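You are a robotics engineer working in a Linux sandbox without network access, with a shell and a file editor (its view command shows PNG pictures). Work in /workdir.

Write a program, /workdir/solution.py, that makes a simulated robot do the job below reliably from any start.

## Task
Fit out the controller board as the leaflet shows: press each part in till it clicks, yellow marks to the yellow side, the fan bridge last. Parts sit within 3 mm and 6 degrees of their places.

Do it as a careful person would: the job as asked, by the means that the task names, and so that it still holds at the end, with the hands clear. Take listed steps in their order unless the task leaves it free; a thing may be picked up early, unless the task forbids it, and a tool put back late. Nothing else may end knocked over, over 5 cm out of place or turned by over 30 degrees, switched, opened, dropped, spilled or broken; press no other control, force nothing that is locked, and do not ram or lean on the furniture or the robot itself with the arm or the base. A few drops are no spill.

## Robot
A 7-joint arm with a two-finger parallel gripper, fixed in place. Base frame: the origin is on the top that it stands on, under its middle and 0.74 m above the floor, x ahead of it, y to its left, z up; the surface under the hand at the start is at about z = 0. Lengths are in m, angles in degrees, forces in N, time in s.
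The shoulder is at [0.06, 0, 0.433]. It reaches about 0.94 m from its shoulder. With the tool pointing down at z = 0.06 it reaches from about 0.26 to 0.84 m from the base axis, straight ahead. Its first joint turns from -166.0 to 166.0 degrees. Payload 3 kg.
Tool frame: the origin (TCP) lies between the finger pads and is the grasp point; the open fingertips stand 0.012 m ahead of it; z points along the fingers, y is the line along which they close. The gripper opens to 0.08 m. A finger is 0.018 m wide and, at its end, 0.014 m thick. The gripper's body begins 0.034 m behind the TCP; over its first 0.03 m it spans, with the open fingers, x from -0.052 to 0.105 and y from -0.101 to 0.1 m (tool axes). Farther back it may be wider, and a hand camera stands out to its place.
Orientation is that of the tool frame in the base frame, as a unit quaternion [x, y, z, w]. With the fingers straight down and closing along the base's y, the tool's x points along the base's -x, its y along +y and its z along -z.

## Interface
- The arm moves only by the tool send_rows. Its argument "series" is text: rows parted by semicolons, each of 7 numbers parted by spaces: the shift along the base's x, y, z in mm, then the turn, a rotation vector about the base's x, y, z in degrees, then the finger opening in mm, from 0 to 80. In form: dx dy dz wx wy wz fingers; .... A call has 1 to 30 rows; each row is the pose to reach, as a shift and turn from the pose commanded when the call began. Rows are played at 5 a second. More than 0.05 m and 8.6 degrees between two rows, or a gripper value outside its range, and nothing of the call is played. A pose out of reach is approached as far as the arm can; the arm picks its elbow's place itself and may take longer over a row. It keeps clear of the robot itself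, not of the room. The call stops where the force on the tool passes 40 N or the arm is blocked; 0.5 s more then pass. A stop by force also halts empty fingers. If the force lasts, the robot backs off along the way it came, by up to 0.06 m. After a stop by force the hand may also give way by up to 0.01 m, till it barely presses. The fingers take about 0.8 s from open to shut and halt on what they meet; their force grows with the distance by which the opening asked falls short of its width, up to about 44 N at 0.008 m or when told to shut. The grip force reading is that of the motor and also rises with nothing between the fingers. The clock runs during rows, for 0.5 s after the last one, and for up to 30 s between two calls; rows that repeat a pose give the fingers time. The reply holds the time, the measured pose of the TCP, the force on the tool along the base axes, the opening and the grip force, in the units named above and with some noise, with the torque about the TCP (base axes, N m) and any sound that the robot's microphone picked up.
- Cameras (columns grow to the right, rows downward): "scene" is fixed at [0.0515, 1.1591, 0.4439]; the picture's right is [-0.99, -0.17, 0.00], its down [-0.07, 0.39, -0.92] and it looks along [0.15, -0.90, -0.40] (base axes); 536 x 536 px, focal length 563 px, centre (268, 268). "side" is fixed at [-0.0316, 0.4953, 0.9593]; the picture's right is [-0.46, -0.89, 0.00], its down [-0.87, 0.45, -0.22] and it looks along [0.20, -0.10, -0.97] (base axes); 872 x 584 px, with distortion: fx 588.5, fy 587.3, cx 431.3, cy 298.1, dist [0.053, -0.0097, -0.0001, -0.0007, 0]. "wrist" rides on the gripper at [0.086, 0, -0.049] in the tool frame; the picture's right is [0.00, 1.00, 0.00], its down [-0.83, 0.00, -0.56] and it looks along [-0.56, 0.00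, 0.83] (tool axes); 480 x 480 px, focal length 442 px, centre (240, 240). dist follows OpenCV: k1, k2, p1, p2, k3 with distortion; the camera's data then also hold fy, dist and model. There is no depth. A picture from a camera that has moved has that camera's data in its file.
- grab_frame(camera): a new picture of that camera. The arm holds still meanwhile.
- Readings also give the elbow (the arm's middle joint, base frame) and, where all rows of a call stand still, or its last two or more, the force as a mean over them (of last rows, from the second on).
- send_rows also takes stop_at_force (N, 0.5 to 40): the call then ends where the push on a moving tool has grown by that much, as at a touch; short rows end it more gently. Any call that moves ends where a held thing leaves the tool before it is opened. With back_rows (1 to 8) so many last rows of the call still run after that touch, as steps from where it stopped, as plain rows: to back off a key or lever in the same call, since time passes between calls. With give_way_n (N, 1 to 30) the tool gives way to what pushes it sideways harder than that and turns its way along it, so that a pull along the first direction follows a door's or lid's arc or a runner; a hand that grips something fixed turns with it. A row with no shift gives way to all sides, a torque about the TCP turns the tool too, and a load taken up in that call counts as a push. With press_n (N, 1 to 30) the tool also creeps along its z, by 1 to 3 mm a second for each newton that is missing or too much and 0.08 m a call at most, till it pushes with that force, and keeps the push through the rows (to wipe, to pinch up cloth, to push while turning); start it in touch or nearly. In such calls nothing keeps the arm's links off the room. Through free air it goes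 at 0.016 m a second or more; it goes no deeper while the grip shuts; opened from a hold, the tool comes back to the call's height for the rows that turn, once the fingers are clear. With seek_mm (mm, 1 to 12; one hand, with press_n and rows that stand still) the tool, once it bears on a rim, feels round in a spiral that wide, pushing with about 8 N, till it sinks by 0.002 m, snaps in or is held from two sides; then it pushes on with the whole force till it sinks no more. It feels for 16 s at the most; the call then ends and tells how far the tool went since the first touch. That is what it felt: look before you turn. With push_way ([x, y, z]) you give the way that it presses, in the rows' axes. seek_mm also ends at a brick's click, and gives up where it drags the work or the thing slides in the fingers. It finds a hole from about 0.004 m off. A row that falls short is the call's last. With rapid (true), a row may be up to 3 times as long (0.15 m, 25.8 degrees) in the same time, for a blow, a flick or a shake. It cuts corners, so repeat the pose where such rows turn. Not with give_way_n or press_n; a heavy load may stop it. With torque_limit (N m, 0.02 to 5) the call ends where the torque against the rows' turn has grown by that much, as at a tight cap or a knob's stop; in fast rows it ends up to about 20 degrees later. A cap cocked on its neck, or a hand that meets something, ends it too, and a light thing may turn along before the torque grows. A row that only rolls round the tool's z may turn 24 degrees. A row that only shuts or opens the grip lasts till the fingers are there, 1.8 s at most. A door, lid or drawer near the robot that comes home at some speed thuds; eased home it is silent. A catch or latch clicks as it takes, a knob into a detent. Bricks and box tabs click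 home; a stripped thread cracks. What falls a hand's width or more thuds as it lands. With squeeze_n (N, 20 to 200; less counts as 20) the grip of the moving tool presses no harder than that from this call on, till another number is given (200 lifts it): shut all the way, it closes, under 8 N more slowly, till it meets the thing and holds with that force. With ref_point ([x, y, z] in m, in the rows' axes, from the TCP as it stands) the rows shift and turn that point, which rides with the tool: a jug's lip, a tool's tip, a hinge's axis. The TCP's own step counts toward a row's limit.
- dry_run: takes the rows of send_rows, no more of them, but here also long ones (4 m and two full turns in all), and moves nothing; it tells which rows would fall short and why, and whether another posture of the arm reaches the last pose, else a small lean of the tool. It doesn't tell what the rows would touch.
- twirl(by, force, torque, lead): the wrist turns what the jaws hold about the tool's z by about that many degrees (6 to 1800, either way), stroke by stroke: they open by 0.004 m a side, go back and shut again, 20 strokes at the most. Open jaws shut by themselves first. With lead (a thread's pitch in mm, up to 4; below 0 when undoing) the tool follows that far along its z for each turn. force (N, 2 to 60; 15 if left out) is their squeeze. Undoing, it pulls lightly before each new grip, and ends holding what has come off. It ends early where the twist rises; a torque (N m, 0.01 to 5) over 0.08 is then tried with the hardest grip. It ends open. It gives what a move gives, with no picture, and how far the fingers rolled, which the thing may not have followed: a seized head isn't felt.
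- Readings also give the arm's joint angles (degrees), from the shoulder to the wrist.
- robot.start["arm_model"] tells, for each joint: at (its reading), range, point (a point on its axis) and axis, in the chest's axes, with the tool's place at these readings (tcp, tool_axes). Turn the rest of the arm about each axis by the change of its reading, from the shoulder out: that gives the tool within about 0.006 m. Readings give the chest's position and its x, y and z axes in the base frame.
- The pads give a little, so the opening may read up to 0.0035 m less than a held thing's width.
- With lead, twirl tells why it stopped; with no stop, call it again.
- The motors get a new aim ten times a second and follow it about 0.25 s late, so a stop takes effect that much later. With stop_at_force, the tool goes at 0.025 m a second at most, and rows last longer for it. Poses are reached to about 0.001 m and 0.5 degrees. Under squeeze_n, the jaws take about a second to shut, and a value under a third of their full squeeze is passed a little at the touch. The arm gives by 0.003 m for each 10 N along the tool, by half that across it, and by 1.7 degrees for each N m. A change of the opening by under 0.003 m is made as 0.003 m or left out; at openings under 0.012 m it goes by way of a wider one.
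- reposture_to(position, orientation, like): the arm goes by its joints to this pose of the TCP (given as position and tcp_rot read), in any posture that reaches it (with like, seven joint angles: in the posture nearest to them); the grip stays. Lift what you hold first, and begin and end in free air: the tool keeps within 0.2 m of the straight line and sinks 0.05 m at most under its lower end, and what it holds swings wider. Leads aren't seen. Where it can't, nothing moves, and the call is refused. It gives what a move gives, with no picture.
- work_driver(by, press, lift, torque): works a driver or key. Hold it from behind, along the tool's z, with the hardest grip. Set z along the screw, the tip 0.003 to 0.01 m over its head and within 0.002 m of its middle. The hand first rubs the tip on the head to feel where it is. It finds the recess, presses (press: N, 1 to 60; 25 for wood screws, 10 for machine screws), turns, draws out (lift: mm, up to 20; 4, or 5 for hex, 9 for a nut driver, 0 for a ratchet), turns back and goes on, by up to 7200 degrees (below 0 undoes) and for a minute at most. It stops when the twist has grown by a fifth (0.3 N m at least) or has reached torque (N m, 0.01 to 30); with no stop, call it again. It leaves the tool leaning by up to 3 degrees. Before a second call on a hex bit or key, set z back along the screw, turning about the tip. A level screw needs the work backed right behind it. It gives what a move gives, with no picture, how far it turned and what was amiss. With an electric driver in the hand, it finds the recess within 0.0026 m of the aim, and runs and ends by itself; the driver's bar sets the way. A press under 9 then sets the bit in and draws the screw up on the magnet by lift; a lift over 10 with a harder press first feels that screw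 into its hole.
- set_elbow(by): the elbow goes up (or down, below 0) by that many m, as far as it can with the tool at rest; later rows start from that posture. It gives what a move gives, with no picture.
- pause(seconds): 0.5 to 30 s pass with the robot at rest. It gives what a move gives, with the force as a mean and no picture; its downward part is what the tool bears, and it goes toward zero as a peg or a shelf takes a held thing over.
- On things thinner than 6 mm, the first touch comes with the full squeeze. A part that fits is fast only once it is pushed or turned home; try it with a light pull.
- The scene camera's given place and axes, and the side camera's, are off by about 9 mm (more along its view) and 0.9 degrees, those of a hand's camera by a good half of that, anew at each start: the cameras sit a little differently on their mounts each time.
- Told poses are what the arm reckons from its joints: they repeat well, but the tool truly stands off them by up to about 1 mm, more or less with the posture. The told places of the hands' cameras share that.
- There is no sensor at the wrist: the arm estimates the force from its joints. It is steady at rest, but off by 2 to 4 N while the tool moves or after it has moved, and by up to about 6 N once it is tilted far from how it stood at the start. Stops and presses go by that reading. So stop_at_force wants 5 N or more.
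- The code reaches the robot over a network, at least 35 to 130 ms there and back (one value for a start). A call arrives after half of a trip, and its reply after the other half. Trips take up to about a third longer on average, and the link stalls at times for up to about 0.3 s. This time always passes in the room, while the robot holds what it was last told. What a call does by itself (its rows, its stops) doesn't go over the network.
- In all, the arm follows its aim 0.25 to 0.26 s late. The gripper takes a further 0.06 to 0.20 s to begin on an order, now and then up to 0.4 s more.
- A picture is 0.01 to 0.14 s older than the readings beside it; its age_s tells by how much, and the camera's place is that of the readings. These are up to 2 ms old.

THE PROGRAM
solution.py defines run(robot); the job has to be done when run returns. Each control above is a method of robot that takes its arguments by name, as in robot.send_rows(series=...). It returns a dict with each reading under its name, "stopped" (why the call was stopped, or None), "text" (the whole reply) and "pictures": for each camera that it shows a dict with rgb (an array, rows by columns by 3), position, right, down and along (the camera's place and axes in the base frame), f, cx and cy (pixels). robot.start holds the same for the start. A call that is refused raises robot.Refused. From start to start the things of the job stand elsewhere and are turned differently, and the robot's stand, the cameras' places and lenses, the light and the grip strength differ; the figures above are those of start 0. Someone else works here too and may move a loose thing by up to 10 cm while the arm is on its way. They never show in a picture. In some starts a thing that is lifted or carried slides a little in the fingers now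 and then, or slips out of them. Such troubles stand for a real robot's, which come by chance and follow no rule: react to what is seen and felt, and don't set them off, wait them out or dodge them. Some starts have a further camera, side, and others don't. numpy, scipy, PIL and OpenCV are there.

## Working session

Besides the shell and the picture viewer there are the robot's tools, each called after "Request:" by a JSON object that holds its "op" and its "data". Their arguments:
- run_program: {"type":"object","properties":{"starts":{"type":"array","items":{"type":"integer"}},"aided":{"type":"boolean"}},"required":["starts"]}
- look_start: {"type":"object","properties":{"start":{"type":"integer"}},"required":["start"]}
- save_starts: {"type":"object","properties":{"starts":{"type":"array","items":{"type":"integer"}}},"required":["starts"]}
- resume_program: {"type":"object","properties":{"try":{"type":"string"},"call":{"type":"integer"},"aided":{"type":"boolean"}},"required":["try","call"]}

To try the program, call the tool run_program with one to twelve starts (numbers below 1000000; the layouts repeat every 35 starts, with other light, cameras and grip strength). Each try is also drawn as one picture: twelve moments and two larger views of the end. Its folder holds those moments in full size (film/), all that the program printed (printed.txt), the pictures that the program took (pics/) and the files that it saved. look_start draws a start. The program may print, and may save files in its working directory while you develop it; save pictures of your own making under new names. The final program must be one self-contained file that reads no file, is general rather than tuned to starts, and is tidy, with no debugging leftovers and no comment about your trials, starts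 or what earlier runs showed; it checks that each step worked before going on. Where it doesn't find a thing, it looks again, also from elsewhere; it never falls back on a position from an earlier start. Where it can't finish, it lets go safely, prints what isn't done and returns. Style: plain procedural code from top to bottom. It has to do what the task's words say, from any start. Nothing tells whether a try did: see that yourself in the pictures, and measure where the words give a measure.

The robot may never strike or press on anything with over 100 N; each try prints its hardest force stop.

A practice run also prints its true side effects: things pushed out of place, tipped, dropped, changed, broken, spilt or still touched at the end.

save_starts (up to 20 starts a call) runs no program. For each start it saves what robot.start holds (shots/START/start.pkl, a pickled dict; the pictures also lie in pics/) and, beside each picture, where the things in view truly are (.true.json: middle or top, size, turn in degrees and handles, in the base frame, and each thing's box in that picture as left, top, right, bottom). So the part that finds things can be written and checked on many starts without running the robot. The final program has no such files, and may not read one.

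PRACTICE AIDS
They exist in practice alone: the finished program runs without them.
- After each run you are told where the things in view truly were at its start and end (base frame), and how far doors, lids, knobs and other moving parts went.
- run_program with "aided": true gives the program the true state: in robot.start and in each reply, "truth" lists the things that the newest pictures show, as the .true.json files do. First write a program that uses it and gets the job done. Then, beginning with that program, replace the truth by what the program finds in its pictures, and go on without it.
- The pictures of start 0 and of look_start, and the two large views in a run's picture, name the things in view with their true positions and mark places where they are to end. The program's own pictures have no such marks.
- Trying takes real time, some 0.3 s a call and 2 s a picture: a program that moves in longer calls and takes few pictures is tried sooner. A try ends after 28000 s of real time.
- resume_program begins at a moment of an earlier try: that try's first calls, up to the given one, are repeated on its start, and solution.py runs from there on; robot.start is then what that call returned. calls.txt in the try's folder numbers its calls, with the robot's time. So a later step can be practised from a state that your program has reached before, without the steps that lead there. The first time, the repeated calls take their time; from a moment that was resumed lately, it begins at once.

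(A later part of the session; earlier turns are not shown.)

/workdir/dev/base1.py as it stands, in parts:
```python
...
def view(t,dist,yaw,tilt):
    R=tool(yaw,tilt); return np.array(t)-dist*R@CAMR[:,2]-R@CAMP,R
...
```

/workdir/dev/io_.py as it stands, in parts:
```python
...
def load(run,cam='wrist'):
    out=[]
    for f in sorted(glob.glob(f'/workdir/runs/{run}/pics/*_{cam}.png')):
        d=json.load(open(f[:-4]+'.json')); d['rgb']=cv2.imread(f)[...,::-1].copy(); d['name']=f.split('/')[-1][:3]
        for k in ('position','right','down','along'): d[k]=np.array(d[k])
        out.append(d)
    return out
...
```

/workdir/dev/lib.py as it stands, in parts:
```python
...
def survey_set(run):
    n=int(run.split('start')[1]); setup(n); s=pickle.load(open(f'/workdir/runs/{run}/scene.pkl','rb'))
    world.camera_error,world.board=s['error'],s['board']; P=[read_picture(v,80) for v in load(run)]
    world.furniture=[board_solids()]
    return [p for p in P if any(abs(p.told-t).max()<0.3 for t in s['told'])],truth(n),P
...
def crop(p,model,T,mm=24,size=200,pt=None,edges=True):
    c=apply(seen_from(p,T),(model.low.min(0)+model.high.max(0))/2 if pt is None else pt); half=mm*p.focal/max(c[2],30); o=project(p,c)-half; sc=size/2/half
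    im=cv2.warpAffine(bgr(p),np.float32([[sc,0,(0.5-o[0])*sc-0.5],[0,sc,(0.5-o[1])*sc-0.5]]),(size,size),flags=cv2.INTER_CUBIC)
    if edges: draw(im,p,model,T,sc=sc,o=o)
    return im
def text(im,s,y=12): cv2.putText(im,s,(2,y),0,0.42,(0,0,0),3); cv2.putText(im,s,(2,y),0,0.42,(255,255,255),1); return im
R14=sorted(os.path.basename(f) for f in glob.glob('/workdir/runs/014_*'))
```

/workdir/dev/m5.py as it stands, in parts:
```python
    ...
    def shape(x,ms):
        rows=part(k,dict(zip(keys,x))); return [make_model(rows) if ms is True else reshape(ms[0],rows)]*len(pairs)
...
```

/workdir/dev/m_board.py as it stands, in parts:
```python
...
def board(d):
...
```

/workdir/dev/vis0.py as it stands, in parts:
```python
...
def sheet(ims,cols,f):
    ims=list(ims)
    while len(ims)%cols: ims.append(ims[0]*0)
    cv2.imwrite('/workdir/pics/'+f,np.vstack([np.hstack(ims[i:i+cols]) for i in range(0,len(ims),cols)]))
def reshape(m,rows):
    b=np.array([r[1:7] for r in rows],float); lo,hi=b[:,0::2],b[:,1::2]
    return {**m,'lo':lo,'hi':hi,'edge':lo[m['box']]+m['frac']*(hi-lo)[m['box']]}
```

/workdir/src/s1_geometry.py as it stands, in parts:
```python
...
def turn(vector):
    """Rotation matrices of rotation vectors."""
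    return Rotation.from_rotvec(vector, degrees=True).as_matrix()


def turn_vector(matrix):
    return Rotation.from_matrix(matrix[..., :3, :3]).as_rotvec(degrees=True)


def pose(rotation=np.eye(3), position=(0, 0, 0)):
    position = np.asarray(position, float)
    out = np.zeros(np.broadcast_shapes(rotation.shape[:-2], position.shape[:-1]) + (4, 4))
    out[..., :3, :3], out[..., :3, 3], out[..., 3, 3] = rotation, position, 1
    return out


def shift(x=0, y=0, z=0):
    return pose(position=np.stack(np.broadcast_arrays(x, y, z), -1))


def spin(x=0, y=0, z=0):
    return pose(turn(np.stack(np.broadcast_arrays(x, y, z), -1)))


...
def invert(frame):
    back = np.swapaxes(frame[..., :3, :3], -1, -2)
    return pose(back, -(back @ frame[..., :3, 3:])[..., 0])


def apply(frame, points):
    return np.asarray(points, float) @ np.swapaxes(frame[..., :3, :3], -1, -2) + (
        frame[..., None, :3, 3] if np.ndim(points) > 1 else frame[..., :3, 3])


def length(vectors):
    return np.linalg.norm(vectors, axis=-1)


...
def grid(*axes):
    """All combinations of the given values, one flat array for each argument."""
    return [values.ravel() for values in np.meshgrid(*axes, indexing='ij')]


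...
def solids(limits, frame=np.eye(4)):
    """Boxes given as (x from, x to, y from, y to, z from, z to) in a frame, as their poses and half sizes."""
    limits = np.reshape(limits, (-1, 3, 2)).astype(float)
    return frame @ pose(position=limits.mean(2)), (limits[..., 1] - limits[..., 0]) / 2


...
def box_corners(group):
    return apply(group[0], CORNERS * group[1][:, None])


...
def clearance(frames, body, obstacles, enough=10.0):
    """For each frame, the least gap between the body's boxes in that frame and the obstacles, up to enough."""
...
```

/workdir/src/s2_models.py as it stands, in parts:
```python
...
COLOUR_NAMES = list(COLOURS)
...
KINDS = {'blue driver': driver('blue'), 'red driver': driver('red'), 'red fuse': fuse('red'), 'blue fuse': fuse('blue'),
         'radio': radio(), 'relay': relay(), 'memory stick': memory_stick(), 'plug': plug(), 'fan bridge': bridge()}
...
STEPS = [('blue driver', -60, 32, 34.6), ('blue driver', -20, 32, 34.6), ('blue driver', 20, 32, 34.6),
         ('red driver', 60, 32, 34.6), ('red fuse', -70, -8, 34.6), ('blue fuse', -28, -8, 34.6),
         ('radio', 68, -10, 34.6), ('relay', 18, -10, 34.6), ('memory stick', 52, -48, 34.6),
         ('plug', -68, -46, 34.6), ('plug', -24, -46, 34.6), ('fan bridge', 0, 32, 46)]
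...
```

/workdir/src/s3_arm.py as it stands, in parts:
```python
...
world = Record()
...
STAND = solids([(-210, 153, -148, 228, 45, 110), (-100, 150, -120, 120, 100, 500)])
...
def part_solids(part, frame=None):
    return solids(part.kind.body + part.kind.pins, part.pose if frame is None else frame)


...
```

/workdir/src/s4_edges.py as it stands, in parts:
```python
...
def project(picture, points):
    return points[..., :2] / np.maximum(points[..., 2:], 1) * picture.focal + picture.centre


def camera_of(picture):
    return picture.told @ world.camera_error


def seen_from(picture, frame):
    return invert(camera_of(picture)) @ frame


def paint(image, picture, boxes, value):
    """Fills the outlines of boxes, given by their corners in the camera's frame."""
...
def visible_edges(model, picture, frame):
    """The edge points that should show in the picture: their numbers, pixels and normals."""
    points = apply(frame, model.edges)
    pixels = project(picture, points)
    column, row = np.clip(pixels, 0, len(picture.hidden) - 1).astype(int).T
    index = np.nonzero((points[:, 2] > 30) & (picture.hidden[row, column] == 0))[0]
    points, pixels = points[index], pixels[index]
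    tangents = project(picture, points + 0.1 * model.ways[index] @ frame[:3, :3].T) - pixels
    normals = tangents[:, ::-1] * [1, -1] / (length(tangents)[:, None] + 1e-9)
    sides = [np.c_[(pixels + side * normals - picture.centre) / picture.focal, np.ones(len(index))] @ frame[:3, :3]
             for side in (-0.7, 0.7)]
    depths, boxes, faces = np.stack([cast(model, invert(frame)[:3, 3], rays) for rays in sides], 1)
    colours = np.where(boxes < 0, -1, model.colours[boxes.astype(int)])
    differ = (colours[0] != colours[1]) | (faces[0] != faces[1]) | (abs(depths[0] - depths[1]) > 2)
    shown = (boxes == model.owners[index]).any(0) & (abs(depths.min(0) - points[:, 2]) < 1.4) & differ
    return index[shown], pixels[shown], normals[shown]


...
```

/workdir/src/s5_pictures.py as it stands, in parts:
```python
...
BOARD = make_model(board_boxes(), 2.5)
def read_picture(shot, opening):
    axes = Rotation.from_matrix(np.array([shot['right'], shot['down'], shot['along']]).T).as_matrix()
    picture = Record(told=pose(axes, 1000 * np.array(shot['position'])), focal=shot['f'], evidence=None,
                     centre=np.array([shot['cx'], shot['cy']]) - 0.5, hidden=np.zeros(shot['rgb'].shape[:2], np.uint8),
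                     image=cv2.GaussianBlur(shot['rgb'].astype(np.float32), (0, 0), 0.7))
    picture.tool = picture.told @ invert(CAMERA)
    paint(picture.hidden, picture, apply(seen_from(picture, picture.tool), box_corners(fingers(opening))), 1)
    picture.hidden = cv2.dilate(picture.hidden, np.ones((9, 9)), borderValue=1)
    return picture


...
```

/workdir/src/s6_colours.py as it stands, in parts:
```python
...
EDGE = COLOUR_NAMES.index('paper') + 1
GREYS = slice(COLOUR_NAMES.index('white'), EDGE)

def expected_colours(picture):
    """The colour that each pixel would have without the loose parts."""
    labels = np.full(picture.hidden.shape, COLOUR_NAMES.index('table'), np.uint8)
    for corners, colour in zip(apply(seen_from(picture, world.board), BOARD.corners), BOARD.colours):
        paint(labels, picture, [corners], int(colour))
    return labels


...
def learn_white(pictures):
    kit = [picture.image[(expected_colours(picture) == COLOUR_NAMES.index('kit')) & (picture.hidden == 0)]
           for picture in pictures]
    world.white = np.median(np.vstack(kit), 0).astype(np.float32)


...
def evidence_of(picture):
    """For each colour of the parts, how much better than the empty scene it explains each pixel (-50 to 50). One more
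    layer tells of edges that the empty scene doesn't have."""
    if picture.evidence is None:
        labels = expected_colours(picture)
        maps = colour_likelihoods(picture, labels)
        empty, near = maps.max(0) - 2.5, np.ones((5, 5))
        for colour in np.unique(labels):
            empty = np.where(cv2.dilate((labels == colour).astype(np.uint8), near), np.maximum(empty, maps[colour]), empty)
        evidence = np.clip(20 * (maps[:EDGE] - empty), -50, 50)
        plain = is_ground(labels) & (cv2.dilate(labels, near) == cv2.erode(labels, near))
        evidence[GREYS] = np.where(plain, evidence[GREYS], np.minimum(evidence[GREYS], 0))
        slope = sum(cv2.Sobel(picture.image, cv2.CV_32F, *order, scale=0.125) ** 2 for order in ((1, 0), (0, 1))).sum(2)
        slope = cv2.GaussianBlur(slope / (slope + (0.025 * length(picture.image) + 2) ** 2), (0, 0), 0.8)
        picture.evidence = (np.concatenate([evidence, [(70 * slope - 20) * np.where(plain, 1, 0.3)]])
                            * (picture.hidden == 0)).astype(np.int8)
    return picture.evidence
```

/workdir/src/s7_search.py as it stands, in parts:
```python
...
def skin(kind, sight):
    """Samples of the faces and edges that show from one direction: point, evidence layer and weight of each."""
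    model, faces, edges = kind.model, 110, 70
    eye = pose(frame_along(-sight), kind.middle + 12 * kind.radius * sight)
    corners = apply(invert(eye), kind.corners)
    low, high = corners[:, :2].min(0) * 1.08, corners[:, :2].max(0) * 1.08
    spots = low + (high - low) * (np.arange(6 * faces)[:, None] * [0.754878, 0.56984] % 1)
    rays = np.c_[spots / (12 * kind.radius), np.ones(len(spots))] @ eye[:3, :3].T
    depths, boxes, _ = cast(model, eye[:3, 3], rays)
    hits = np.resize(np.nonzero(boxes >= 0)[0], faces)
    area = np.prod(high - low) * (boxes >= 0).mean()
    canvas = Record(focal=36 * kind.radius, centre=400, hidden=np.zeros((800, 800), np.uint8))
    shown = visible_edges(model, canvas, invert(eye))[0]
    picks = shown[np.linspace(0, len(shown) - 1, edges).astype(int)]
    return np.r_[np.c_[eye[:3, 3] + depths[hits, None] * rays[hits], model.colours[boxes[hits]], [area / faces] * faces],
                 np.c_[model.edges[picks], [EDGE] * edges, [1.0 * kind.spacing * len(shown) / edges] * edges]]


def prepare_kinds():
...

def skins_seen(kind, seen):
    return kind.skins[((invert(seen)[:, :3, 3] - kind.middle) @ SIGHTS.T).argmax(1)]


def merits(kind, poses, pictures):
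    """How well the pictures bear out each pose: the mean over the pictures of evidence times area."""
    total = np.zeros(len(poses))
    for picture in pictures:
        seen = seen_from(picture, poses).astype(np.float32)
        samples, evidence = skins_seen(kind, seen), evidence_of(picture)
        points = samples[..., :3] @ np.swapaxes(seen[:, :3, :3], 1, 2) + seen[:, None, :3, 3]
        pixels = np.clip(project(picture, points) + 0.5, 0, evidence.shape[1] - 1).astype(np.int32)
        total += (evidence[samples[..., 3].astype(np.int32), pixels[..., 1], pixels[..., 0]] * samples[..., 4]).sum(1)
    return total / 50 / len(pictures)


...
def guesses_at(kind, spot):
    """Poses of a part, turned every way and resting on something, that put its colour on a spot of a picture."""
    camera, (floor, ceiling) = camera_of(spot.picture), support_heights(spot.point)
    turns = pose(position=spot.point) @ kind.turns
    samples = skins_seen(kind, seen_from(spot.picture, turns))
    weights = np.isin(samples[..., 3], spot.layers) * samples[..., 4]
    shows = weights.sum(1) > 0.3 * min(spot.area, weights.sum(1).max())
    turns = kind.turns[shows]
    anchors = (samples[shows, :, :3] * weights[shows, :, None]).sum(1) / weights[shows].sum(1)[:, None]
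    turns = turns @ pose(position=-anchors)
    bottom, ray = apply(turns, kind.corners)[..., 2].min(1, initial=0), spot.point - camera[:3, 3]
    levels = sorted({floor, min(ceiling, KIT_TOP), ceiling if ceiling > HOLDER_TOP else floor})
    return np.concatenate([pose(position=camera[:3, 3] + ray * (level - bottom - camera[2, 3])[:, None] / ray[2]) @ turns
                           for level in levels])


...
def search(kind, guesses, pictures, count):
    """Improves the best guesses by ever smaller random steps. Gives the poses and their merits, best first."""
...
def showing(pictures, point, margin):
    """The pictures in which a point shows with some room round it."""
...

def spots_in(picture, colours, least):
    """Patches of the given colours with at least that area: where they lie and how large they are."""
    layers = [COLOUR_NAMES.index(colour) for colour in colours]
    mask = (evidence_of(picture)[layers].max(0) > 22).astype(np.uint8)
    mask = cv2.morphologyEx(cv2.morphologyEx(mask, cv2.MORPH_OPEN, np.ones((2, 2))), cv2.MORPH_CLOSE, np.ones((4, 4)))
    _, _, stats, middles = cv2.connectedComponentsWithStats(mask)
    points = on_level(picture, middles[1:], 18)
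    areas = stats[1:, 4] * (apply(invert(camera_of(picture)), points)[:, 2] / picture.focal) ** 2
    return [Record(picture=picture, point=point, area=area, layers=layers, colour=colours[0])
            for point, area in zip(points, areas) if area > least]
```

View /workdir/pics/a.png

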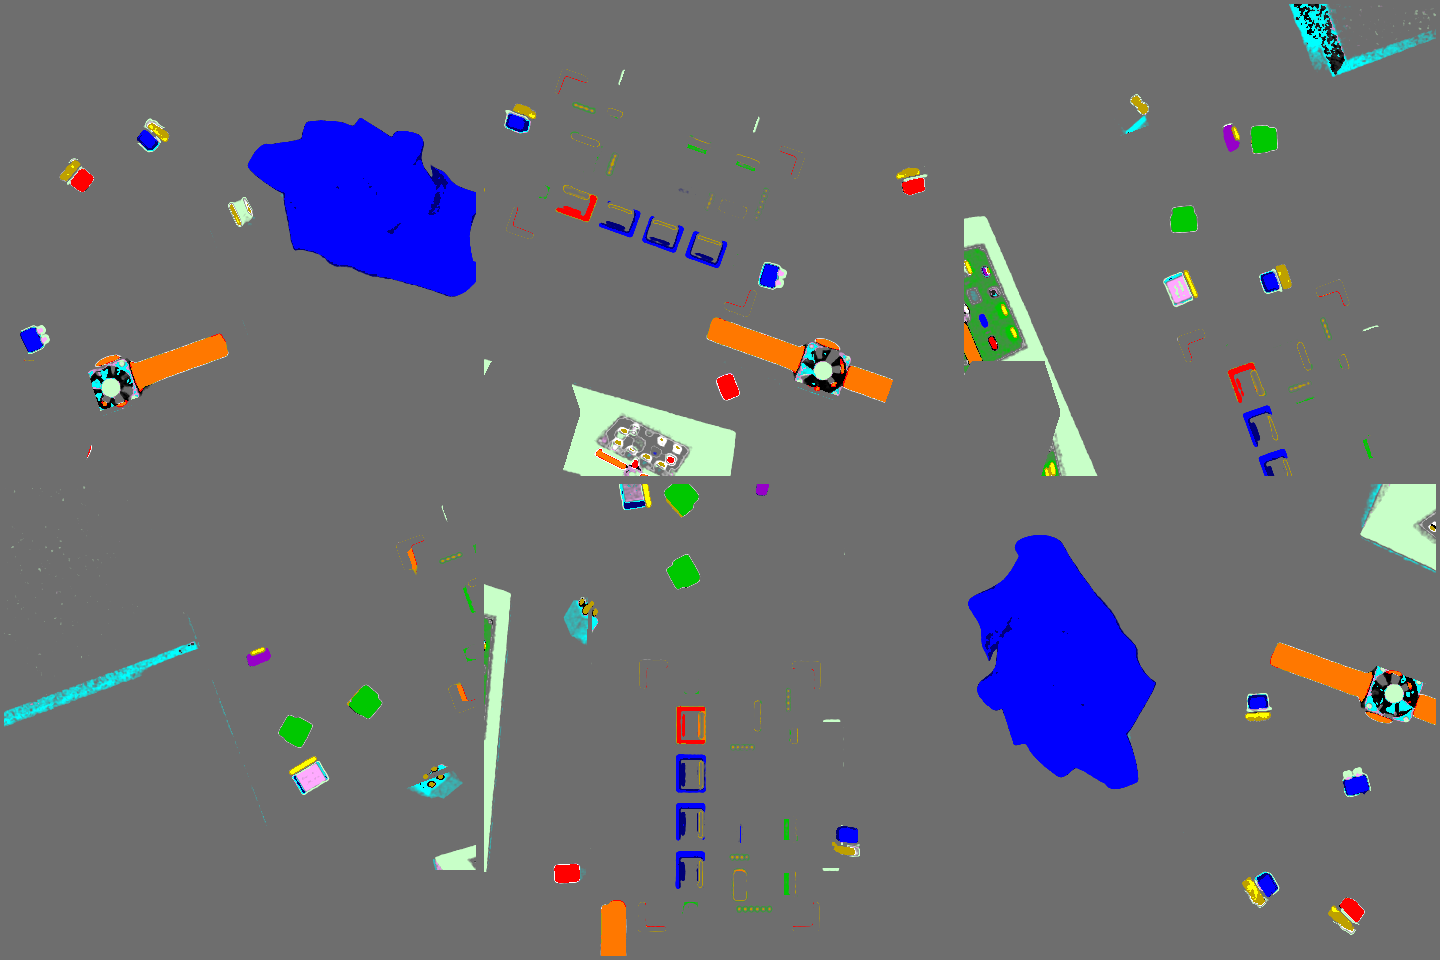

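```bash
cd /workdir/src; python - <<'EOF'
s=open('s1_geometry.py').read()
s=s.replace('''    return Rotation.from_rotvec(vector, degrees=True).as_matrix()
''','''    flat = np.radians(np.reshape(vector, (-1, 3)))
    return Rotation.from_rotvec(flat).as_matrix().reshape(np.shape(vector) + (3,))
''')
open('s1_geometry.py','w').write(s)
EOF
cd ../dev; cat >> lib.py <<'EOF'
def kinds():
    import hashlib,inspect
    s=open('/workdir/src/s7_search.py').read(); key=hashlib.md5((open('/workdir/src/s2_models.py').read()+s[:s.index('def skins_seen')]).encode()).hexdigest()[:8]; f=f'/tmp/kinds_{key}.pkl'
    if not os.path.exists(f): prepare_kinds(); pickle.dump(KINDS,open(f,'wb'))
    KINDS.update(pickle.load(open(f,'rb')))
def kind_of(name): return KINDS[[k for k in KINDS if all(w in name for w in k.split())][0]]
EOF
sed -i 's/^t=time.time(); prepare_kinds.*/kinds()/' t5.py; python t5.py
```

```text
start0 blue driver [669. 549. 533.] [634. 545. 534.] [0.34 0.2  0.35] [  2.  54. 180.] 0.5 0.7
start0 blue driver [596. 472. 343. 294.] [540. 390. 328. 293.] [0.22 0.2  0.11 0.11] [  6. 179.  87. 163.] 0.3 0.6
start0 blue driver [652. 465.] [698. 451.] [0.3  0.26] [  1. 180.] 0.3 0.5
start0 red driver [732. 532. 400. 367.] [725. 451. 362. 306.] [0.3  0.26 0.14 0.15] [  1. 179.  92.  99.] 0.3 0.6
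start0 red fuse [411. 383. 283. 276.] [411. 386. 273. 274.] [0.43 0.43 0.23 0.23] [  2. 180. 174. 178.] 0.3 0.3
start0 blue fuse [377. 362. 277. 254.] [382. 352. 268. 234.] [0.4  0.39 0.21 0.17] [  1. 179. 176. 180.] 0.3 0.3
start0 relay [623. 569. 443. 439.] [592. 559. 464. 430.] [0.4  0.39 0.13 0.15] [  1. 179.  79.  96.] 0.3 0.3
start0 plug [581. 572. 458.] [587. 575. 440.] [0.29 0.31 0.15] [180.   1.  90.] 0.3 0.3
start0 plug [508. 489. 445. 419.] [563. 501. 420. 405.] [0.28 0.14 0.09 0.1 ] [  0. 178. 172.  97.] 0.3 0.3
start0 memory stick [296. 229. 205. 133.] [273. 218. 192. 122.] [0.15 0.11 0.12 0.09] [ 12.  37. 179. 171.] 0.4 0.4
start29 blue driver [633. 522. 506. 501.] [628. 522. 505. 505.] [0.26 0.25 0.2  0.18] [ 14.  62. 177. 102.] 0.3 0.6
start29 blue driver [73. 49. 48. 48.] [70. 49. 46. 48.] [0.03 0.02 0.01 0.02] [128. 116. 128. 141.] 0.3 0.5
start29 blue driver [691. 588. 567. 561.] [682. 579. 562. 551.] [0.33 0.21 0.21 0.24] [ 4. 49. 88. 99.] 0.3 0.7
start29 red driver [569. 402. 386. 371.] [533. 393. 365. 383.] [0.31 0.21 0.1  0.12] [  7. 179.  68.  74.] 0.3 0.6
start29 red fuse [315. 312. 216. 213.] [301. 310. 189. 212.] [0.3  0.3  0.15 0.15] [180.   1. 180. 177.] 0.3 0.3
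start29 blue fuse [367. 338. 282.] [334. 344. 266.] [0.34 0.34 0.18] [180.   1.  91.] 0.4 0.4
start29 relay [682. 660. 485. 467.] [673. 638. 420. 443.] [0.21 0.2  0.15 0.11] [180.   4.  90. 176.] 0.3 0.4
start29 radio [213. 182. 158.] [198. 181. 139.] [0.14 0.11 0.08] [ 12. 179.  60.] 0.3 0.5
start29 plug [571. 561. 466. 460.] [572. 537. 465. 455.] [0.31 0.29 0.13 0.1 ] [  0. 180. 174.  91.] 0.3 0.3
start29 plug [515. 449. 440. 437.] [514. 438. 413. 423.] [0.22 0.13 0.12 0.12] [  2. 172. 178. 179.] 0.3 0.4
start29 memory stick [332. 161. 159.] [324. 129. 122.] [0.2  0.08 0.06] [  2. 142.  60.] 0.4 0.4
start3 blue driver [639. 436. 435. 406.] [637. 404. 379. 375.] [0.24 0.12 0.11 0.12] [ 27.  78. 141. 141.] 0.4 0.7
start3 blue driver [605. 498. 443. 301.] [566. 452. 427. 295.] [0.24 0.23 0.16 0.13] [  5. 180.  20.  98.] 0.3 0.6
start3 blue driver [528. 513. 461. 372.] [498. 491. 384. 369.] [0.2  0.16 0.13 0.11] [  6. 173.  27.  90.] 0.4 0.7
start3 red driver [656. 491. 458.] [625. 434. 455.] [0.24 0.16 0.23] [  2.  16. 179.] 0.3 0.5
start3 red fuse [241. 235. 201. 174.] [234. 239. 196. 150.] [0.36 0.36 0.16 0.14] [  1. 180. 165.  36.] 0.3 0.3
start3 blue fuse [385. 372. 235. 231.] [368. 381. 217. 234.] [0.4  0.4  0.2  0.19] [179.   1. 178. 180.] 0.3 0.3
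start3 relay [364. 363. 304.] [318. 329. 204.] [0.24 0.24 0.12] [  1. 180.  33.] 0.4 0.4
start3 radio [521. 395. 379.] [534. 349. 302.] [0.25 0.12 0.11] [ 1. 28. 52.] 0.3 0.5
start3 plug [293. 286. 243. 236.] [265. 273. 242. 227.] [0.19 0.23 0.09 0.08] [179.   2.  53. 120.] 0.3 0.3
start3 plug [366. 272. 244.] [363. 270. 200.] [0.33 0.12 0.15] [  1.  35. 137.] 0.4 0.4
start3 memory stick [441. 244.] [432. 197.] [0.21 0.09] [ 1. 57.] 0.3 0.3
```

View /workdir/pics/a.png

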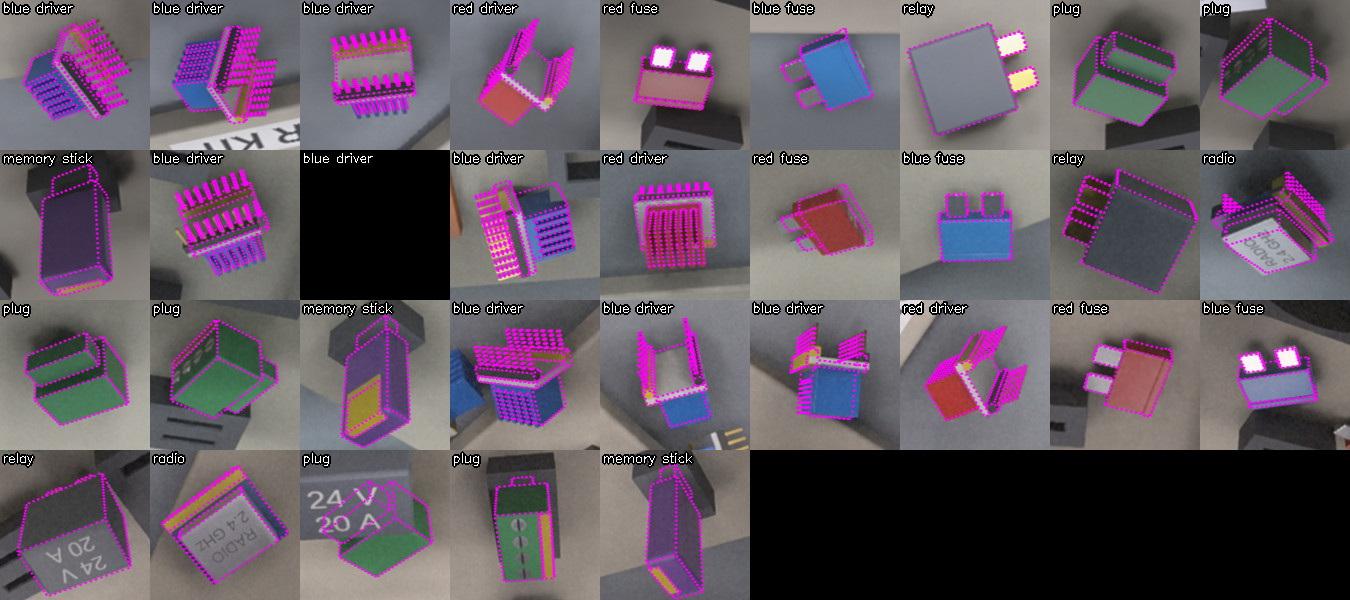

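```bash
cd /workdir/src; python - <<'EOF'
s=open('s4_edges.py').read()
s=s.replace('''    index = np.nonzero((points[:, 2] > 30) & (picture.hidden[row, column] == 0))[0]
''','''    free = (points[:, 2] > 30) & (picture.hidden[row, column] == 0)
    if picture.relief is not None:
        free &= apply(camera_of(picture), points)[:, 2] > picture.relief[row, column]
    index = np.nonzero(free)[0]
''')
open('s4_edges.py','w').write(s)
s=open('s5_pictures.py').read()
s=s.replace('''focal=shot['f'], evidence=None,
''','''focal=shot['f'], evidence=None, relief=None,
''')
open('s5_pictures.py','w').write(s)
s=open('s7_search.py').read()
s=s.replace("centre=400, hidden","centre=400, relief=None, hidden")
s=s.replace('''        pixels = np.clip(project(picture, points) + 0.5, 0, evidence.shape[1] - 1).astype(np.int32)
        total += (evidence[samples[..., 3].astype(np.int32), pixels[..., 1], pixels[..., 0]] * samples[..., 4]).sum(1)
''','''        column, row = np.clip(project(picture, points) + 0.5, 0, evidence.shape[1] - 1).astype(np.int32).T
        shown = (points @ camera[2, :3] + camera[2, 3]).T > picture.relief[row, column]
        total += (evidence[samples[..., 3].T.astype(np.int32), row, column] * samples[..., 4].T * shown).sum(0)
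''').replace('''        samples, evidence = skins_seen(kind, seen), evidence_of(picture)
''','''        samples, evidence, camera = skins_seen(kind, seen), evidence_of(picture), camera_of(picture).astype(np.float32)
''').replace('''def skins_seen''','''def among(picture, parts):
    """The picture with a relief: at each pixel, the height below which the board or these parts hide things."""
    evidence_of(picture)
    relief = np.full(picture.hidden.shape, -3, np.float32)
    for corners, low, high in zip(apply(seen_from(picture, world.board), BOARD.corners), BOARD.low, BOARD.high):
        paint(relief, picture, [corners], (low[2] + high[2]) / 2 - 2)
        paint(relief, picture, [corners[1::2]], high[2] - 1)
    for part in parts:
        paint(relief, picture, apply(invert(camera_of(picture)), box_corners(part_solids(part))), 999)
    return Record(**{**vars(picture), 'relief': relief})


def skins_seen''',1)
s=s.replace('''    mask = (evidence_of(picture)[layers].max(0) > 22).astype(np.uint8)
''','''    mask = ((evidence_of(picture)[layers].max(0) > 22) & (picture.relief < 999)).astype(np.uint8)
''').replace('''def spots_in(picture, colours, least):
    """Patches of the given colours with at least that area: where they lie and how large they are."""''','''def spots_in(picture, colours):
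    """Patches of the given colours in a picture: where they lie and how large they are."""''').replace('''layers=layers, colour=colours[0])
            for point, area in zip(points, areas) if area > least]''','''layers=layers) for point, area in zip(points, areas)]''')
s+='''

def likely_spots(pictures, kind, colours):
    """One spot for each place where the colours could belong to such a part, the largest first."""
    least, most = (500, 9000) if kind.radius > 50 else (12, 800)
    spots = [spot for picture in pictures for spot in spots_in(picture, colours) if least < spot.area < most]
    chosen = []
    for spot in sorted(spots, key=lambda spot: -spot.area):
        if all(length(spot.point - other.point) > 0.9 * kind.radius for other in chosen):
            chosen.append(spot)
    return chosen


def middle_of(part):
    return apply(part.pose, part.kind.middle)


def candidates(kind, pictures, colours, allowed, count):
    """The best pose of such a part at each allowed spot of the colours."""
    found = []
    for spot in [spot for spot in likely_spots(pictures, kind, colours) if allowed(spot.point)][:count]:
        views, guesses = showing(pictures, spot.point, 6)[:4] or [spot.picture], guesses_at(kind, spot)
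        if len(guesses):
            poses, values = search(kind, guesses, views, 3)
            found.append(Record(kind=kind, pose=poses[0], merit=values[0], others=poses, views=views))
    return found


def on_table(point):
    """Whether a point lies where parts may lie: near the kit, before the leaflet and not on the controller."""
    x, y, _ = apply(invert(world.board), point)
    return (abs(x) < 520 and y > -280 and apply(invert(world.leaflet), point)[1] < 5
            and not (abs(x) < 104 and abs(y) < 66))


def identify(pictures, names, known, allowed):
    """Looks for parts of the given kinds beside the known ones: first by their own colours, then by yellow and gold."""
    names, parts = list(names), []
    for by_sign in (True, False):
        views, found = [among(picture, known + parts) for picture in pictures], []
        for kind in [KINDS[name] for name in sorted(set(names))]:
            found += candidates(kind, views, [kind.sign] if by_sign else ['yellow', 'gold'], allowed, 12)
        for part in sorted(found, key=lambda part: -part.merit):
            apart = all(clearance(part.pose[None], solids(part.kind.body[:1]), part_solids(other))[0] > -2
                        for other in known + parts)
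            if apart and part.kind.name in names and part.merit > 60:
                names.remove(part.kind.name)
                parts.append(part)
    return parts
'''
open('s7_search.py','w').write(s)
s=open('s6_colours.py').read()
s+='''

def layer_at(picture, layer, points):
    """The values of a picture's layer at points of the base frame; zero where they are out of view."""
    pixels = project(picture, apply(invert(camera_of(picture)), points))
    column, row = np.moveaxis(np.clip(pixels + 0.5, 0, len(layer) - 1).astype(int), -1, 0)
    return layer[row, column] * (picture.hidden[row, column] == 0)


def find_leaflet(pictures):
    """The middle of the leaflet's foot: paper shows just above that line, and none before or beside it."""
    along = np.arange(-200, 201, 20)
    points = [(x, y, max(0, 2.9 * y), np.sign(y)) for x in along for y in (-14, -4, 1.5, 3)]
    points = np.array(points + [(side * x, y, 2.9 * y, -1) for side in (-1, 1) for x in (220, 240, 270) for y in (1, 6)])
    paper = [np.clip(evidence_of(picture)[COLOUR_NAMES.index('paper')], -15, 30) for picture in pictures]
    foot = world.board @ shift(y=195)
    for size in (1, 0.25):
        x, y, heading = grid(np.arange(-200, 201, 40) * size, np.arange(-75, 76, 5) * size, np.arange(-18, 19, 2) * size)
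        feet = foot @ shift(x, y) @ spin(z=heading)
        values = sum(layer_at(picture, layer, apply(feet, points[:, :3])) @ points[:, 3]
                     for picture, layer in zip(pictures, paper))
        foot = feet[(values - 0.3 * abs(x) * size).argmax()]
    return foot if values.max() > 600 else None


def cloth_solids(pictures):
    """Low boxes wherever the pictures agree on something large and blue."""
    x, y = grid(np.arange(-640, 641, 20), np.arange(-300, 301, 20))
    votes, points = np.zeros(len(x)), apply(world.board, np.c_[x, y, np.full(len(x), 15)])
    for picture in pictures:
        blue = (evidence_of(picture)[COLOUR_NAMES.index('blue')] > 10).astype(np.uint8)
        votes += layer_at(picture, 3.0 * cv2.morphologyEx(blue, cv2.MORPH_OPEN, np.ones((30, 30))) - 2, points)
    return solids([(u - 10, u + 10, v - 10, v + 10, 0, 32) for u, v in zip(x[votes > 0], y[votes > 0])], world.board)
'''
s=s.replace('''        labels = expected_colours(picture)
        maps =''','''        paint(picture.hidden, picture, apply(invert(camera_of(picture)), box_corners(STAND)), 1)
        labels = expected_colours(picture)
        maps =''')
open('s6_colours.py','w').write(s)
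EOF
cd ../dev; cat > t6.py <<'EOF'
from lib import *
kinds(); ims=[]
for r in (sys.argv[1:] or R14):
    P,T,A=survey_set(r); learn_white(P); t=time.time()
    foot=find_leaflet(P); L=[x for x in T if x.name=='leaflet']
    msg='none' if foot is None else str((invert(world.board)@foot)[:2,3].round())
    if L and foot is not None: msg+=' err %s %.0f'%(apply(invert(foot),L[0].p)[:2].round()-[0,96],(turn_vector(foot)[2]-L[0].yaw+180)%360-180)
    world.leaflet=foot if foot is not None else world.board@shift(y=200)
    parts=identify(P,[s[0] for s in STEPS],[],on_table)
    print(r,msg,'cloth',len(cloth_solids(P)[0]),len(parts),'%.0fs'%(time.time()-t)); line=''
    for part in parts:
        c=[x for x in T if x.kind==part.kind.name]
        x=min(c,key=lambda x:length(x.p-middle_of(part))) if c else None
        tilt=np.degrees(np.arccos(part.pose[2,2]))
        line+=' %s %d'%(part.kind.name[:1]+part.kind.name.split()[-1][:2],part.merit)+(' e%.0f/%.0f;'%(length(x.p-middle_of(part)),tilt-x.tilt) if x else '?;')
        ims.append(text(crop(part.views[0],part.kind.model,part.pose,mm=part.kind.radius*1.2,size=110,edges=part.kind.radius>50),part.kind.name))
    print(line); ims+=[ims[0]*0]*(12-len(parts))
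vis0.sheet(ims,12,'a.png')
EOF
python t6.py
```

```text
014_start13 [ 80. 196.] err [-1.  0.] 0 cloth 50 12 11s
 bdr 618 e4/-9; bdr 600 e4/-14; rra 596 e1/21; ppl 577 e1/6; ppl 557 e1/11; bdr 553 e2/-15; rre 469 e1/11; rdr 417 e362/59; fbr 387 e52/94; rfu 286 e367/14; mst 233 e1/4; bfu 217 e6/-63;
014_start21 [-40. 208.] err [-4. -1.] 1 cloth 49 12 10s
 bdr 716 e4/-1; bdr 686 e3/-20; rdr 612 e5/-16; bdr 601 e3/-17; ppl 570 e1/15; rre 544 e3/9; ppl 526 e1/7; rra 512 e1/8; fbr 485 e52/102; rfu 375 e2/-16; bfu 330 e2/-18; mst 228 e2/3;
014_start25 [ 70. 195.] cloth 50 11 11s
 rdr 650 e4/-1; bdr 632 e4/-14; bdr 589 e4/-26; ppl 575 e0/-5; rra 573 e1/16; ppl 568 e2/7; bfu 411 e2/-10; fbr 367 e49/125; rfu 367 e2/-20; mst 229 e2/7; bdr 458 e4/-22;
014_start26 [ 70. 195.] cloth 49 12 11s
 bdr 747 e3/-12; bdr 726 e2/-3; bdr 706 e1/-6; rdr 698 e4/-19; rre 678 e1/16; rra 597 e2/20; ppl 586 e2/8; ppl 569 e2/7; fbr 480 e53/126; bfu 432 e1/-8; rfu 414 e1/10; mst 251 e1/4;
014_start27 [-40. 190.] err [ 1. -1.] 0 cloth 48 11 9s
 rdr 720 e4/-11; bdr 624 e7/-15; ppl 587 e1/9; bdr 575 e4/-13; rra 548 e1/13; ppl 520 e2/5; bdr 429 e236/-51; fbr 424 e49/129; rfu 372 e2/-12; mst 255 e1/4; rre 127 e2/17;
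014_start30 [-20. 204.] err [3. 0.] -1 cloth 49 12 11s
 bdr 755 e3/-7; bdr 719 e3/-6; rre 687 e1/10; bdr 620 e1/-8; rra 585 e1/16; ppl 573 e4/23; ppl 555 e3/9; rdr 481 e1/-8; rfu 417 e1/10; bfu 354 e1/1; mst 249 e1/3; fbr 209 e54/104;
014_start32 [-40. 209.] cloth 51 12 10s
 bdr 645 e2/-2; bdr 643 e2/-1; rdr 636 e4/-20; rra 627 e4/28; ppl 575 e2/0; ppl 566 e2/-1; bdr 517 e3/-9; rre 440 e2/-3; bfu 431 e2/5; rfu 367 e2/-16; fbr 305 e49/130; mst 243 e3/3;
014_start4 [-110.  168.] cloth 49 11 10s
 rdr 709 e2/-1; bdr 633 e3/-5; bdr 597 e3/-3; ppl 586 e1/12; rre 582 e4/4; ppl 556 e2/42; rra 490 e2/15; fbr 458 e54/104; bdr 448 e210/-13; rfu 379 e1/7; mst 242 e2/3;
```

View /workdir/pics/a.png

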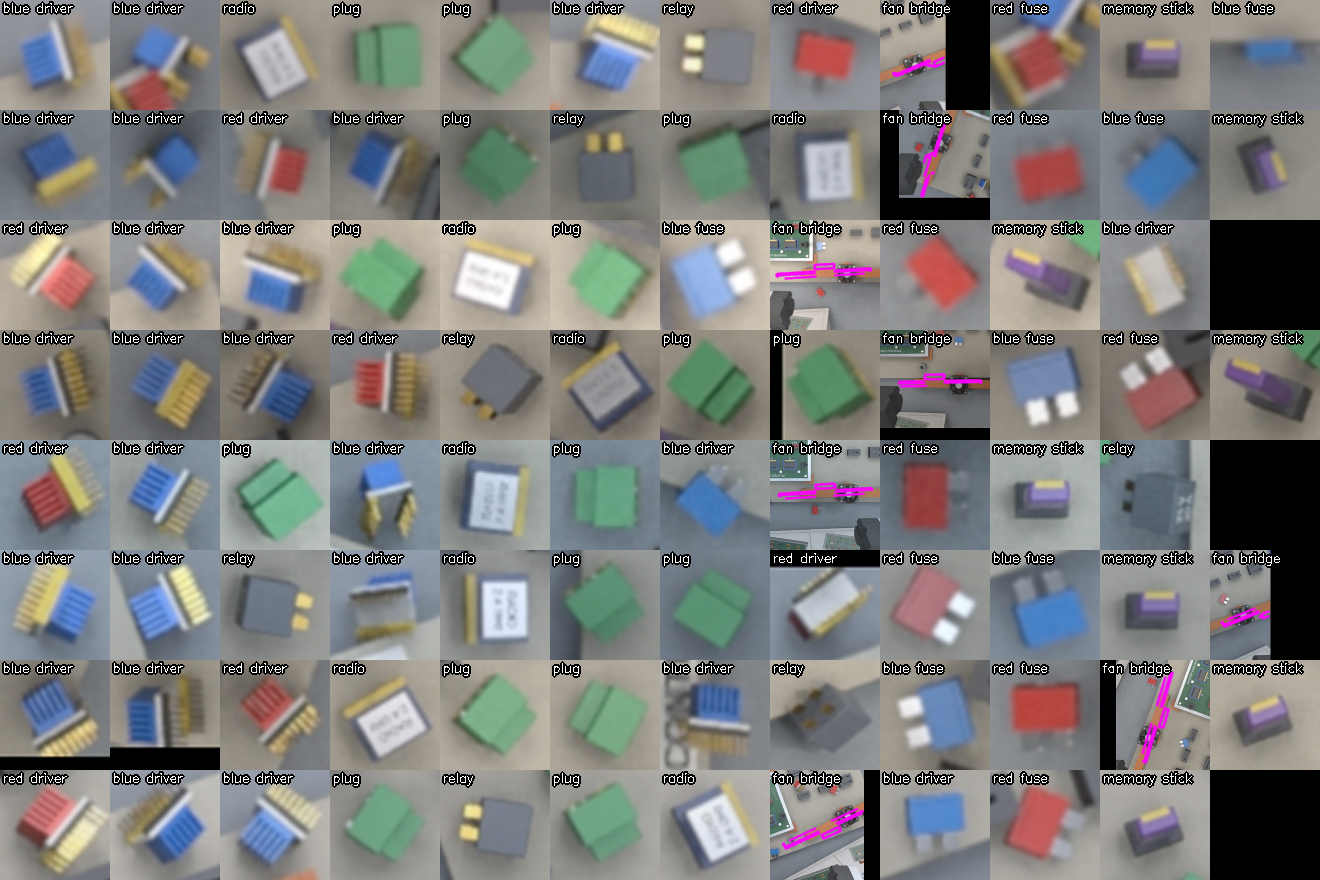

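```bash
cd /workdir/src; python - <<'EOF'
s=open('s6_colours.py').read()
s=s.replace('''        plain = is_ground''','''        evidence[VIVID] = [cv2.blur(cv2.erode(layer, np.ones((3, 3))), (2, 2), anchor=(0, 0)) for layer in evidence[VIVID]]
        plain = is_ground''').replace("cv2.blur(cv2.erode(layer, np.ones((3, 3))), (2, 2), anchor=(0, 0))","cv2.erode(layer, np.ones((3, 3)))")
s=s.replace('''GREYS = slice(''','''VIVID = slice(COLOUR_NAMES.index('yellow'))
GREYS = slice(''')
open('s6_colours.py','w').write(s)
s=open('s7_search.py').read()
s=s.replace('''    weights = np.isin(samples[..., 3], spot.layers) * samples[..., 4]
''','''    weights = np.isin(samples[..., 3], spot.layers) * samples[..., 4]
    if kind.radius > 50 and spot.area < 2600:
        weights = weights * (samples[..., 0] > 0)
''')
i=s.index('def identify')
s=s[:i]+'''def identify(pictures, names, known, allowed):
    """The parts of the named kinds that show beside the known ones. Those with a strong colour come first; what is left
    of yellow, gold and grey may then be a radio, a relay or a driver on its head."""
    vivid = [(name, [KINDS[name].sign]) for name in KINDS if KINDS[name].sign in COLOUR_NAMES[VIVID]]
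    faint = [(name, ['yellow', 'gold']) for name in ('radio', 'relay', 'blue driver', 'red driver')]
    parts = []
    for searches in (vivid, faint + [('relay', ['slate'])]):
        views = [among(picture, known + parts) for picture in pictures]
        found = [part for name, colours in searches if name in names
                 for part in candidates(KINDS[name], views, colours, allowed, 10)]
        for part in sorted(found, key=lambda part: -part.merit):
            core = solids(part.kind.body[:1])
            if part.merit > LEAST and all(clearance(part.pose[None], core, part_solids(other))[0] > -2
                                       for other in known + parts):
                parts.append(part)
    return parts
LEAST=-50
'''
s=s.replace('''(12, 800)''','''(8, 800)''')
open('s7_search.py','w').write(s)
EOF
cd ../dev; sed -i "s/print(line); ims+=.*/print(line); ims+=[ims[0]*0]*(-len(ims)%14)/; s/sheet(ims,12/sheet(ims,14/; s/size=110/size=100/" t6.py; python t6.py
```

```text
014_start13 [ 80. 196.] err [-1.  0.] 0 cloth 46 12 8s
 fbr 2643 e1/1; bdr 550 e3/-9; bdr 533 e1/4; rdr 532 e4/72; bdr 485 e3/1; ppl 480 e2/-5; ppl 447 e1/4; rdr 375 e358/63; bfu 163 e3/-6; mst 143 e2/9; rra 551 e3/26; rre 461 e3/7;
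014_start21 [-40. 208.] err [-4. -1.] 1 cloth 45 15 11s
 fbr 2687 e2/1; bdr 642 e3/-8; bdr 636 e2/8; rdr 524 e5/-16; bdr 520 e3/5; ppl 471 e1/5; ppl 452 e1/-2; rdr 399 e166/-35; rdr 319 e156/44; bfu 304 e2/-33; mst 117 e4/11; rre 564 e1/8; rra 484 e3/29; rdr 253 e587/34; rre 18 e550/-11;
014_start25 [ 70. 195.] cloth 45 13 12s
 fbr 2995 e4/3; rdr 585 e4/-3; bdr 562 e4/-14; bdr 530 e2/2; ppl 475 e3/4; ppl 469 e1/-5; rfu 338 e2/-20; bfu 334 e2/4; mst 150 e1/3; rfu 45 e89/43; rra 580 e2/23; rdr 457 e150/56; rra 172 e168/95;
014_start26 [ 70. 195.] cloth 47 14 12s
 fbr 3261 e9/0; bdr 664 e2/5; bdr 653 e2/-2; rdr 643 e4/-16; bdr 626 e2/-7; ppl 510 e2/8; ppl 464 e2/9; rfu 369 e2/6; bdr 365 e55/-18; mst 172 e2/7; rre 655 e1/11; rra 583 e1/20; rre 46 e414/66; rdr 9 e373/-21;
014_start27 [-40. 190.] err [ 1. -1.] 0 cloth 46 15 10s
 fbr 2734 e2/3; rdr 648 e2/-0; bdr 545 e2/2; bdr 491 e1/1; ppl 467 e2/-11; ppl 417 e1/5; bdr 386 e235/-47; rdr 342 e274/-41; mst 170 e2/6; rra 549 e1/11; bdr 436 e2/-38; rre 133 e6/32; rra 16 e150/173; rra 13 e211/173; rre -25 e686/110;
014_start30 [-20. 204.] err [3. 0.] -1 cloth 47 13 10s
 fbr 2602 e0/15; bdr 667 e6/-1; bdr 655 e2/-3; bdr 569 e3/-2; ppl 473 e4/32; ppl 456 e3/1; rfu 349 e0/-5; bdr 327 e246/-51; mst 163 e1/3; rre 692 e2/9; rra 561 e2/26; bdr 467 e82/16; rra 15 e129/176;
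014_start32 [-40. 209.] cloth 49 14 13s
 fbr 3156 e6/3; bdr 593 e2/4; rdr 585 e1/-9; bdr 562 e2/2; ppl 463 e2/17; ppl 460 e2/2; bdr 446 e3/-14; bfu 360 e2/18; rfu 335 e2/-5; mst 145 e4/9; rra 621 e3/23; rre 440 e2/-1; rra 39 e346/173; rra 11 e206/167;
014_start4 [-110.  168.] cloth 46 16 10s
 fbr 3128 e4/-3; rdr 633 e2/3; bdr 536 e3/-5; bdr 520 e4/0; ppl 492 e2/-7; ppl 465 e3/-3; bdr 361 e208/-45; rdr 339 e85/-37; mst 142 e4/8; rfu 58 e82/50; rre 599 e4/3; rdr 520 e108/42; rra 475 e3/14; bdr 236 e417/25; rre -28 e648/72; rre -32 e553/-74;
```

```bash
cd /workdir/src; sed -i 's|\[1.0 \* kind.spacing \* len(shown) / edges\] \* edges|[0.3 * area / edges] * edges|; s/^LEAST=-50/LEAST=0/' s7_search.py; cd ../dev; python t6.py; cat > t7.py <<'EOF'
from lib import *
kinds(); P,T,A=survey_set('014_start25'); learn_white(P); x=[t for t in T if t.kind=='relay'][0]
V=[among(p,[]) for p in P]
for p in V:
    print([(s.point.round(),round(s.area)) for c in (['yellow','gold'],['slate']) for s in spots_in(p,c) if length(s.point-x.p)<40])
for c in (['yellow','gold'],['slate']):
  for n in ('relay','radio','blue driver'):
    print(n,[(round(q.merit),length(middle_of(q)-x.p).round()) for q in candidates(KINDS[n],V,c,lambda p:length(p-x.p)<40,5)])
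EOF
python t7.py
```

```text
014_start13 [ 80. 196.] err [-1.  0.] 0 cloth 46 12 12s
 fbr 3059 e4/2; ppl 471 e1/-11; ppl 453 e1/4; rfu 296 e6/-34; rdr 243 e2/6; bdr 232 e4/-8; bdr 209 e2/1; bdr 200 e3/-9; mst 147 e1/4; bfu 113 e6/-46; rra 446 e1/11; rre 442 e1/12;
014_start21 [-40. 208.] err [-4. -1.] 1 cloth 45 16 14s
 fbr 3211 e2/1; ppl 467 e1/-1; ppl 437 e2/0; bdr 309 e2/5; rfu 308 e2/-17; bfu 267 e2/-22; bdr 248 e3/1; bdr 230 e2/-2; rdr 214 e166/-65; rdr 205 e6/-8; mst 128 e1/7; rdr 42 e154/61; rre 531 e1/5; rra 447 e2/8; rra 88 e151/150; rre 15 e550/-17;
014_start25 [ 70. 195.] cloth 45 17 13s
 fbr 3521 e3/3; ppl 463 e2/-8; ppl 463 e1/6; rfu 291 e2/-26; bfu 290 e2/9; rdr 250 e4/-6; bdr 219 e6/-3; bdr 216 e2/-5; mst 137 e3/12; bdr 106 e213/-89; rfu 23 e86/37; rdr 17 e193/53; rra 456 e2/17; bdr 138 e2/-13; rre 31 e8/3; rra 29 e393/178; rra 18 e468/161;
014_start26 [ 70. 195.] cloth 47 14 13s
 fbr 3802 e9/3; ppl 481 e1/3; ppl 474 e2/7; rfu 325 e1/-3; bdr 319 e1/2; bfu 305 e2/-7; rdr 257 e5/-18; bdr 253 e1/3; bdr 225 e2/-5; mst 150 e3/10; rre 629 e2/11; rra 507 e1/14; rra 29 e465/172; bdr 1 e273/-13;
014_start27 [-40. 190.] err [ 1. -1.] 0 cloth 46 15 13s
 fbr 3320 e2/2; ppl 463 e1/-3; ppl 383 e2/10; rdr 300 e3/-1; bfu 297 e2/-7; rfu 295 e1/-30; bdr 214 e3/3; bdr 202 e1/1; mst 148 e1/5; rra 417 e1/3; rre 138 e3/-26; bdr 136 e1/-11; rra 97 e527/153; bdr 0 e104/-17; rra 0 e155/0;
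014_start30 [-20. 204.] err [3. 0.] -1 cloth 47 14 13s
 fbr 3208 e4/14; ppl 456 e7/14; ppl 433 e1/5; bdr 314 e1/1; rfu 296 e1/-6; bdr 273 e4/-31; bfu 269 e1/-8; bdr 213 e2/-5; mst 153 e3/7; bdr 134 e247/-64; rre 668 e2/2; rra 481 e1/8; rdr 144 e1/-6; rdr 0 e253/-84;
014_start32 [-40. 209.] cloth 49 15 17s
 fbr 3693 e4/2; ppl 461 e3/4; ppl 460 e3/10; bfu 305 e3/4; rfu 289 e3/-26; rdr 248 e2/-1; bdr 232 e3/-20; bdr 199 e3/-7; bdr 166 e2/-6; mst 140 e3/3; rra 494 e2/8; rre 389 e2/-3; rra 37 e100/163; rra 17 e443/172; rdr 1 e249/-16;
014_start4 [-110.  168.] cloth 46 15 17s
 fbr 3649 e3/-3; ppl 481 e1/4; ppl 459 e1/5; rfu 281 e2/3; bfu 275 e2/-11; rdr 236 e2/-3; bdr 193 e1/-1; bdr 188 e2/7; mst 118 e5/9; rdr 55 e141/14; rre 551 e4/5; rra 388 e3/15; bdr 171 e1/-9; bdr 74 e418/26; rra 32 e329/165;
[]
[]
[]
[]
[(array([ 101., -278.,   18.]), 125), (array([ 118., -286.,   18.]), 104)]
[(array([  98., -279.,   18.]), 8), (array([ 118., -289.,   18.]), 60)]
relay [(25, np.float64(8.0))]
radio [(-57, np.float64(9.0))]
blue driver [(-64, np.float64(12.0))]
relay [(10, np.float64(12.0))]
radio []
blue driver []
```

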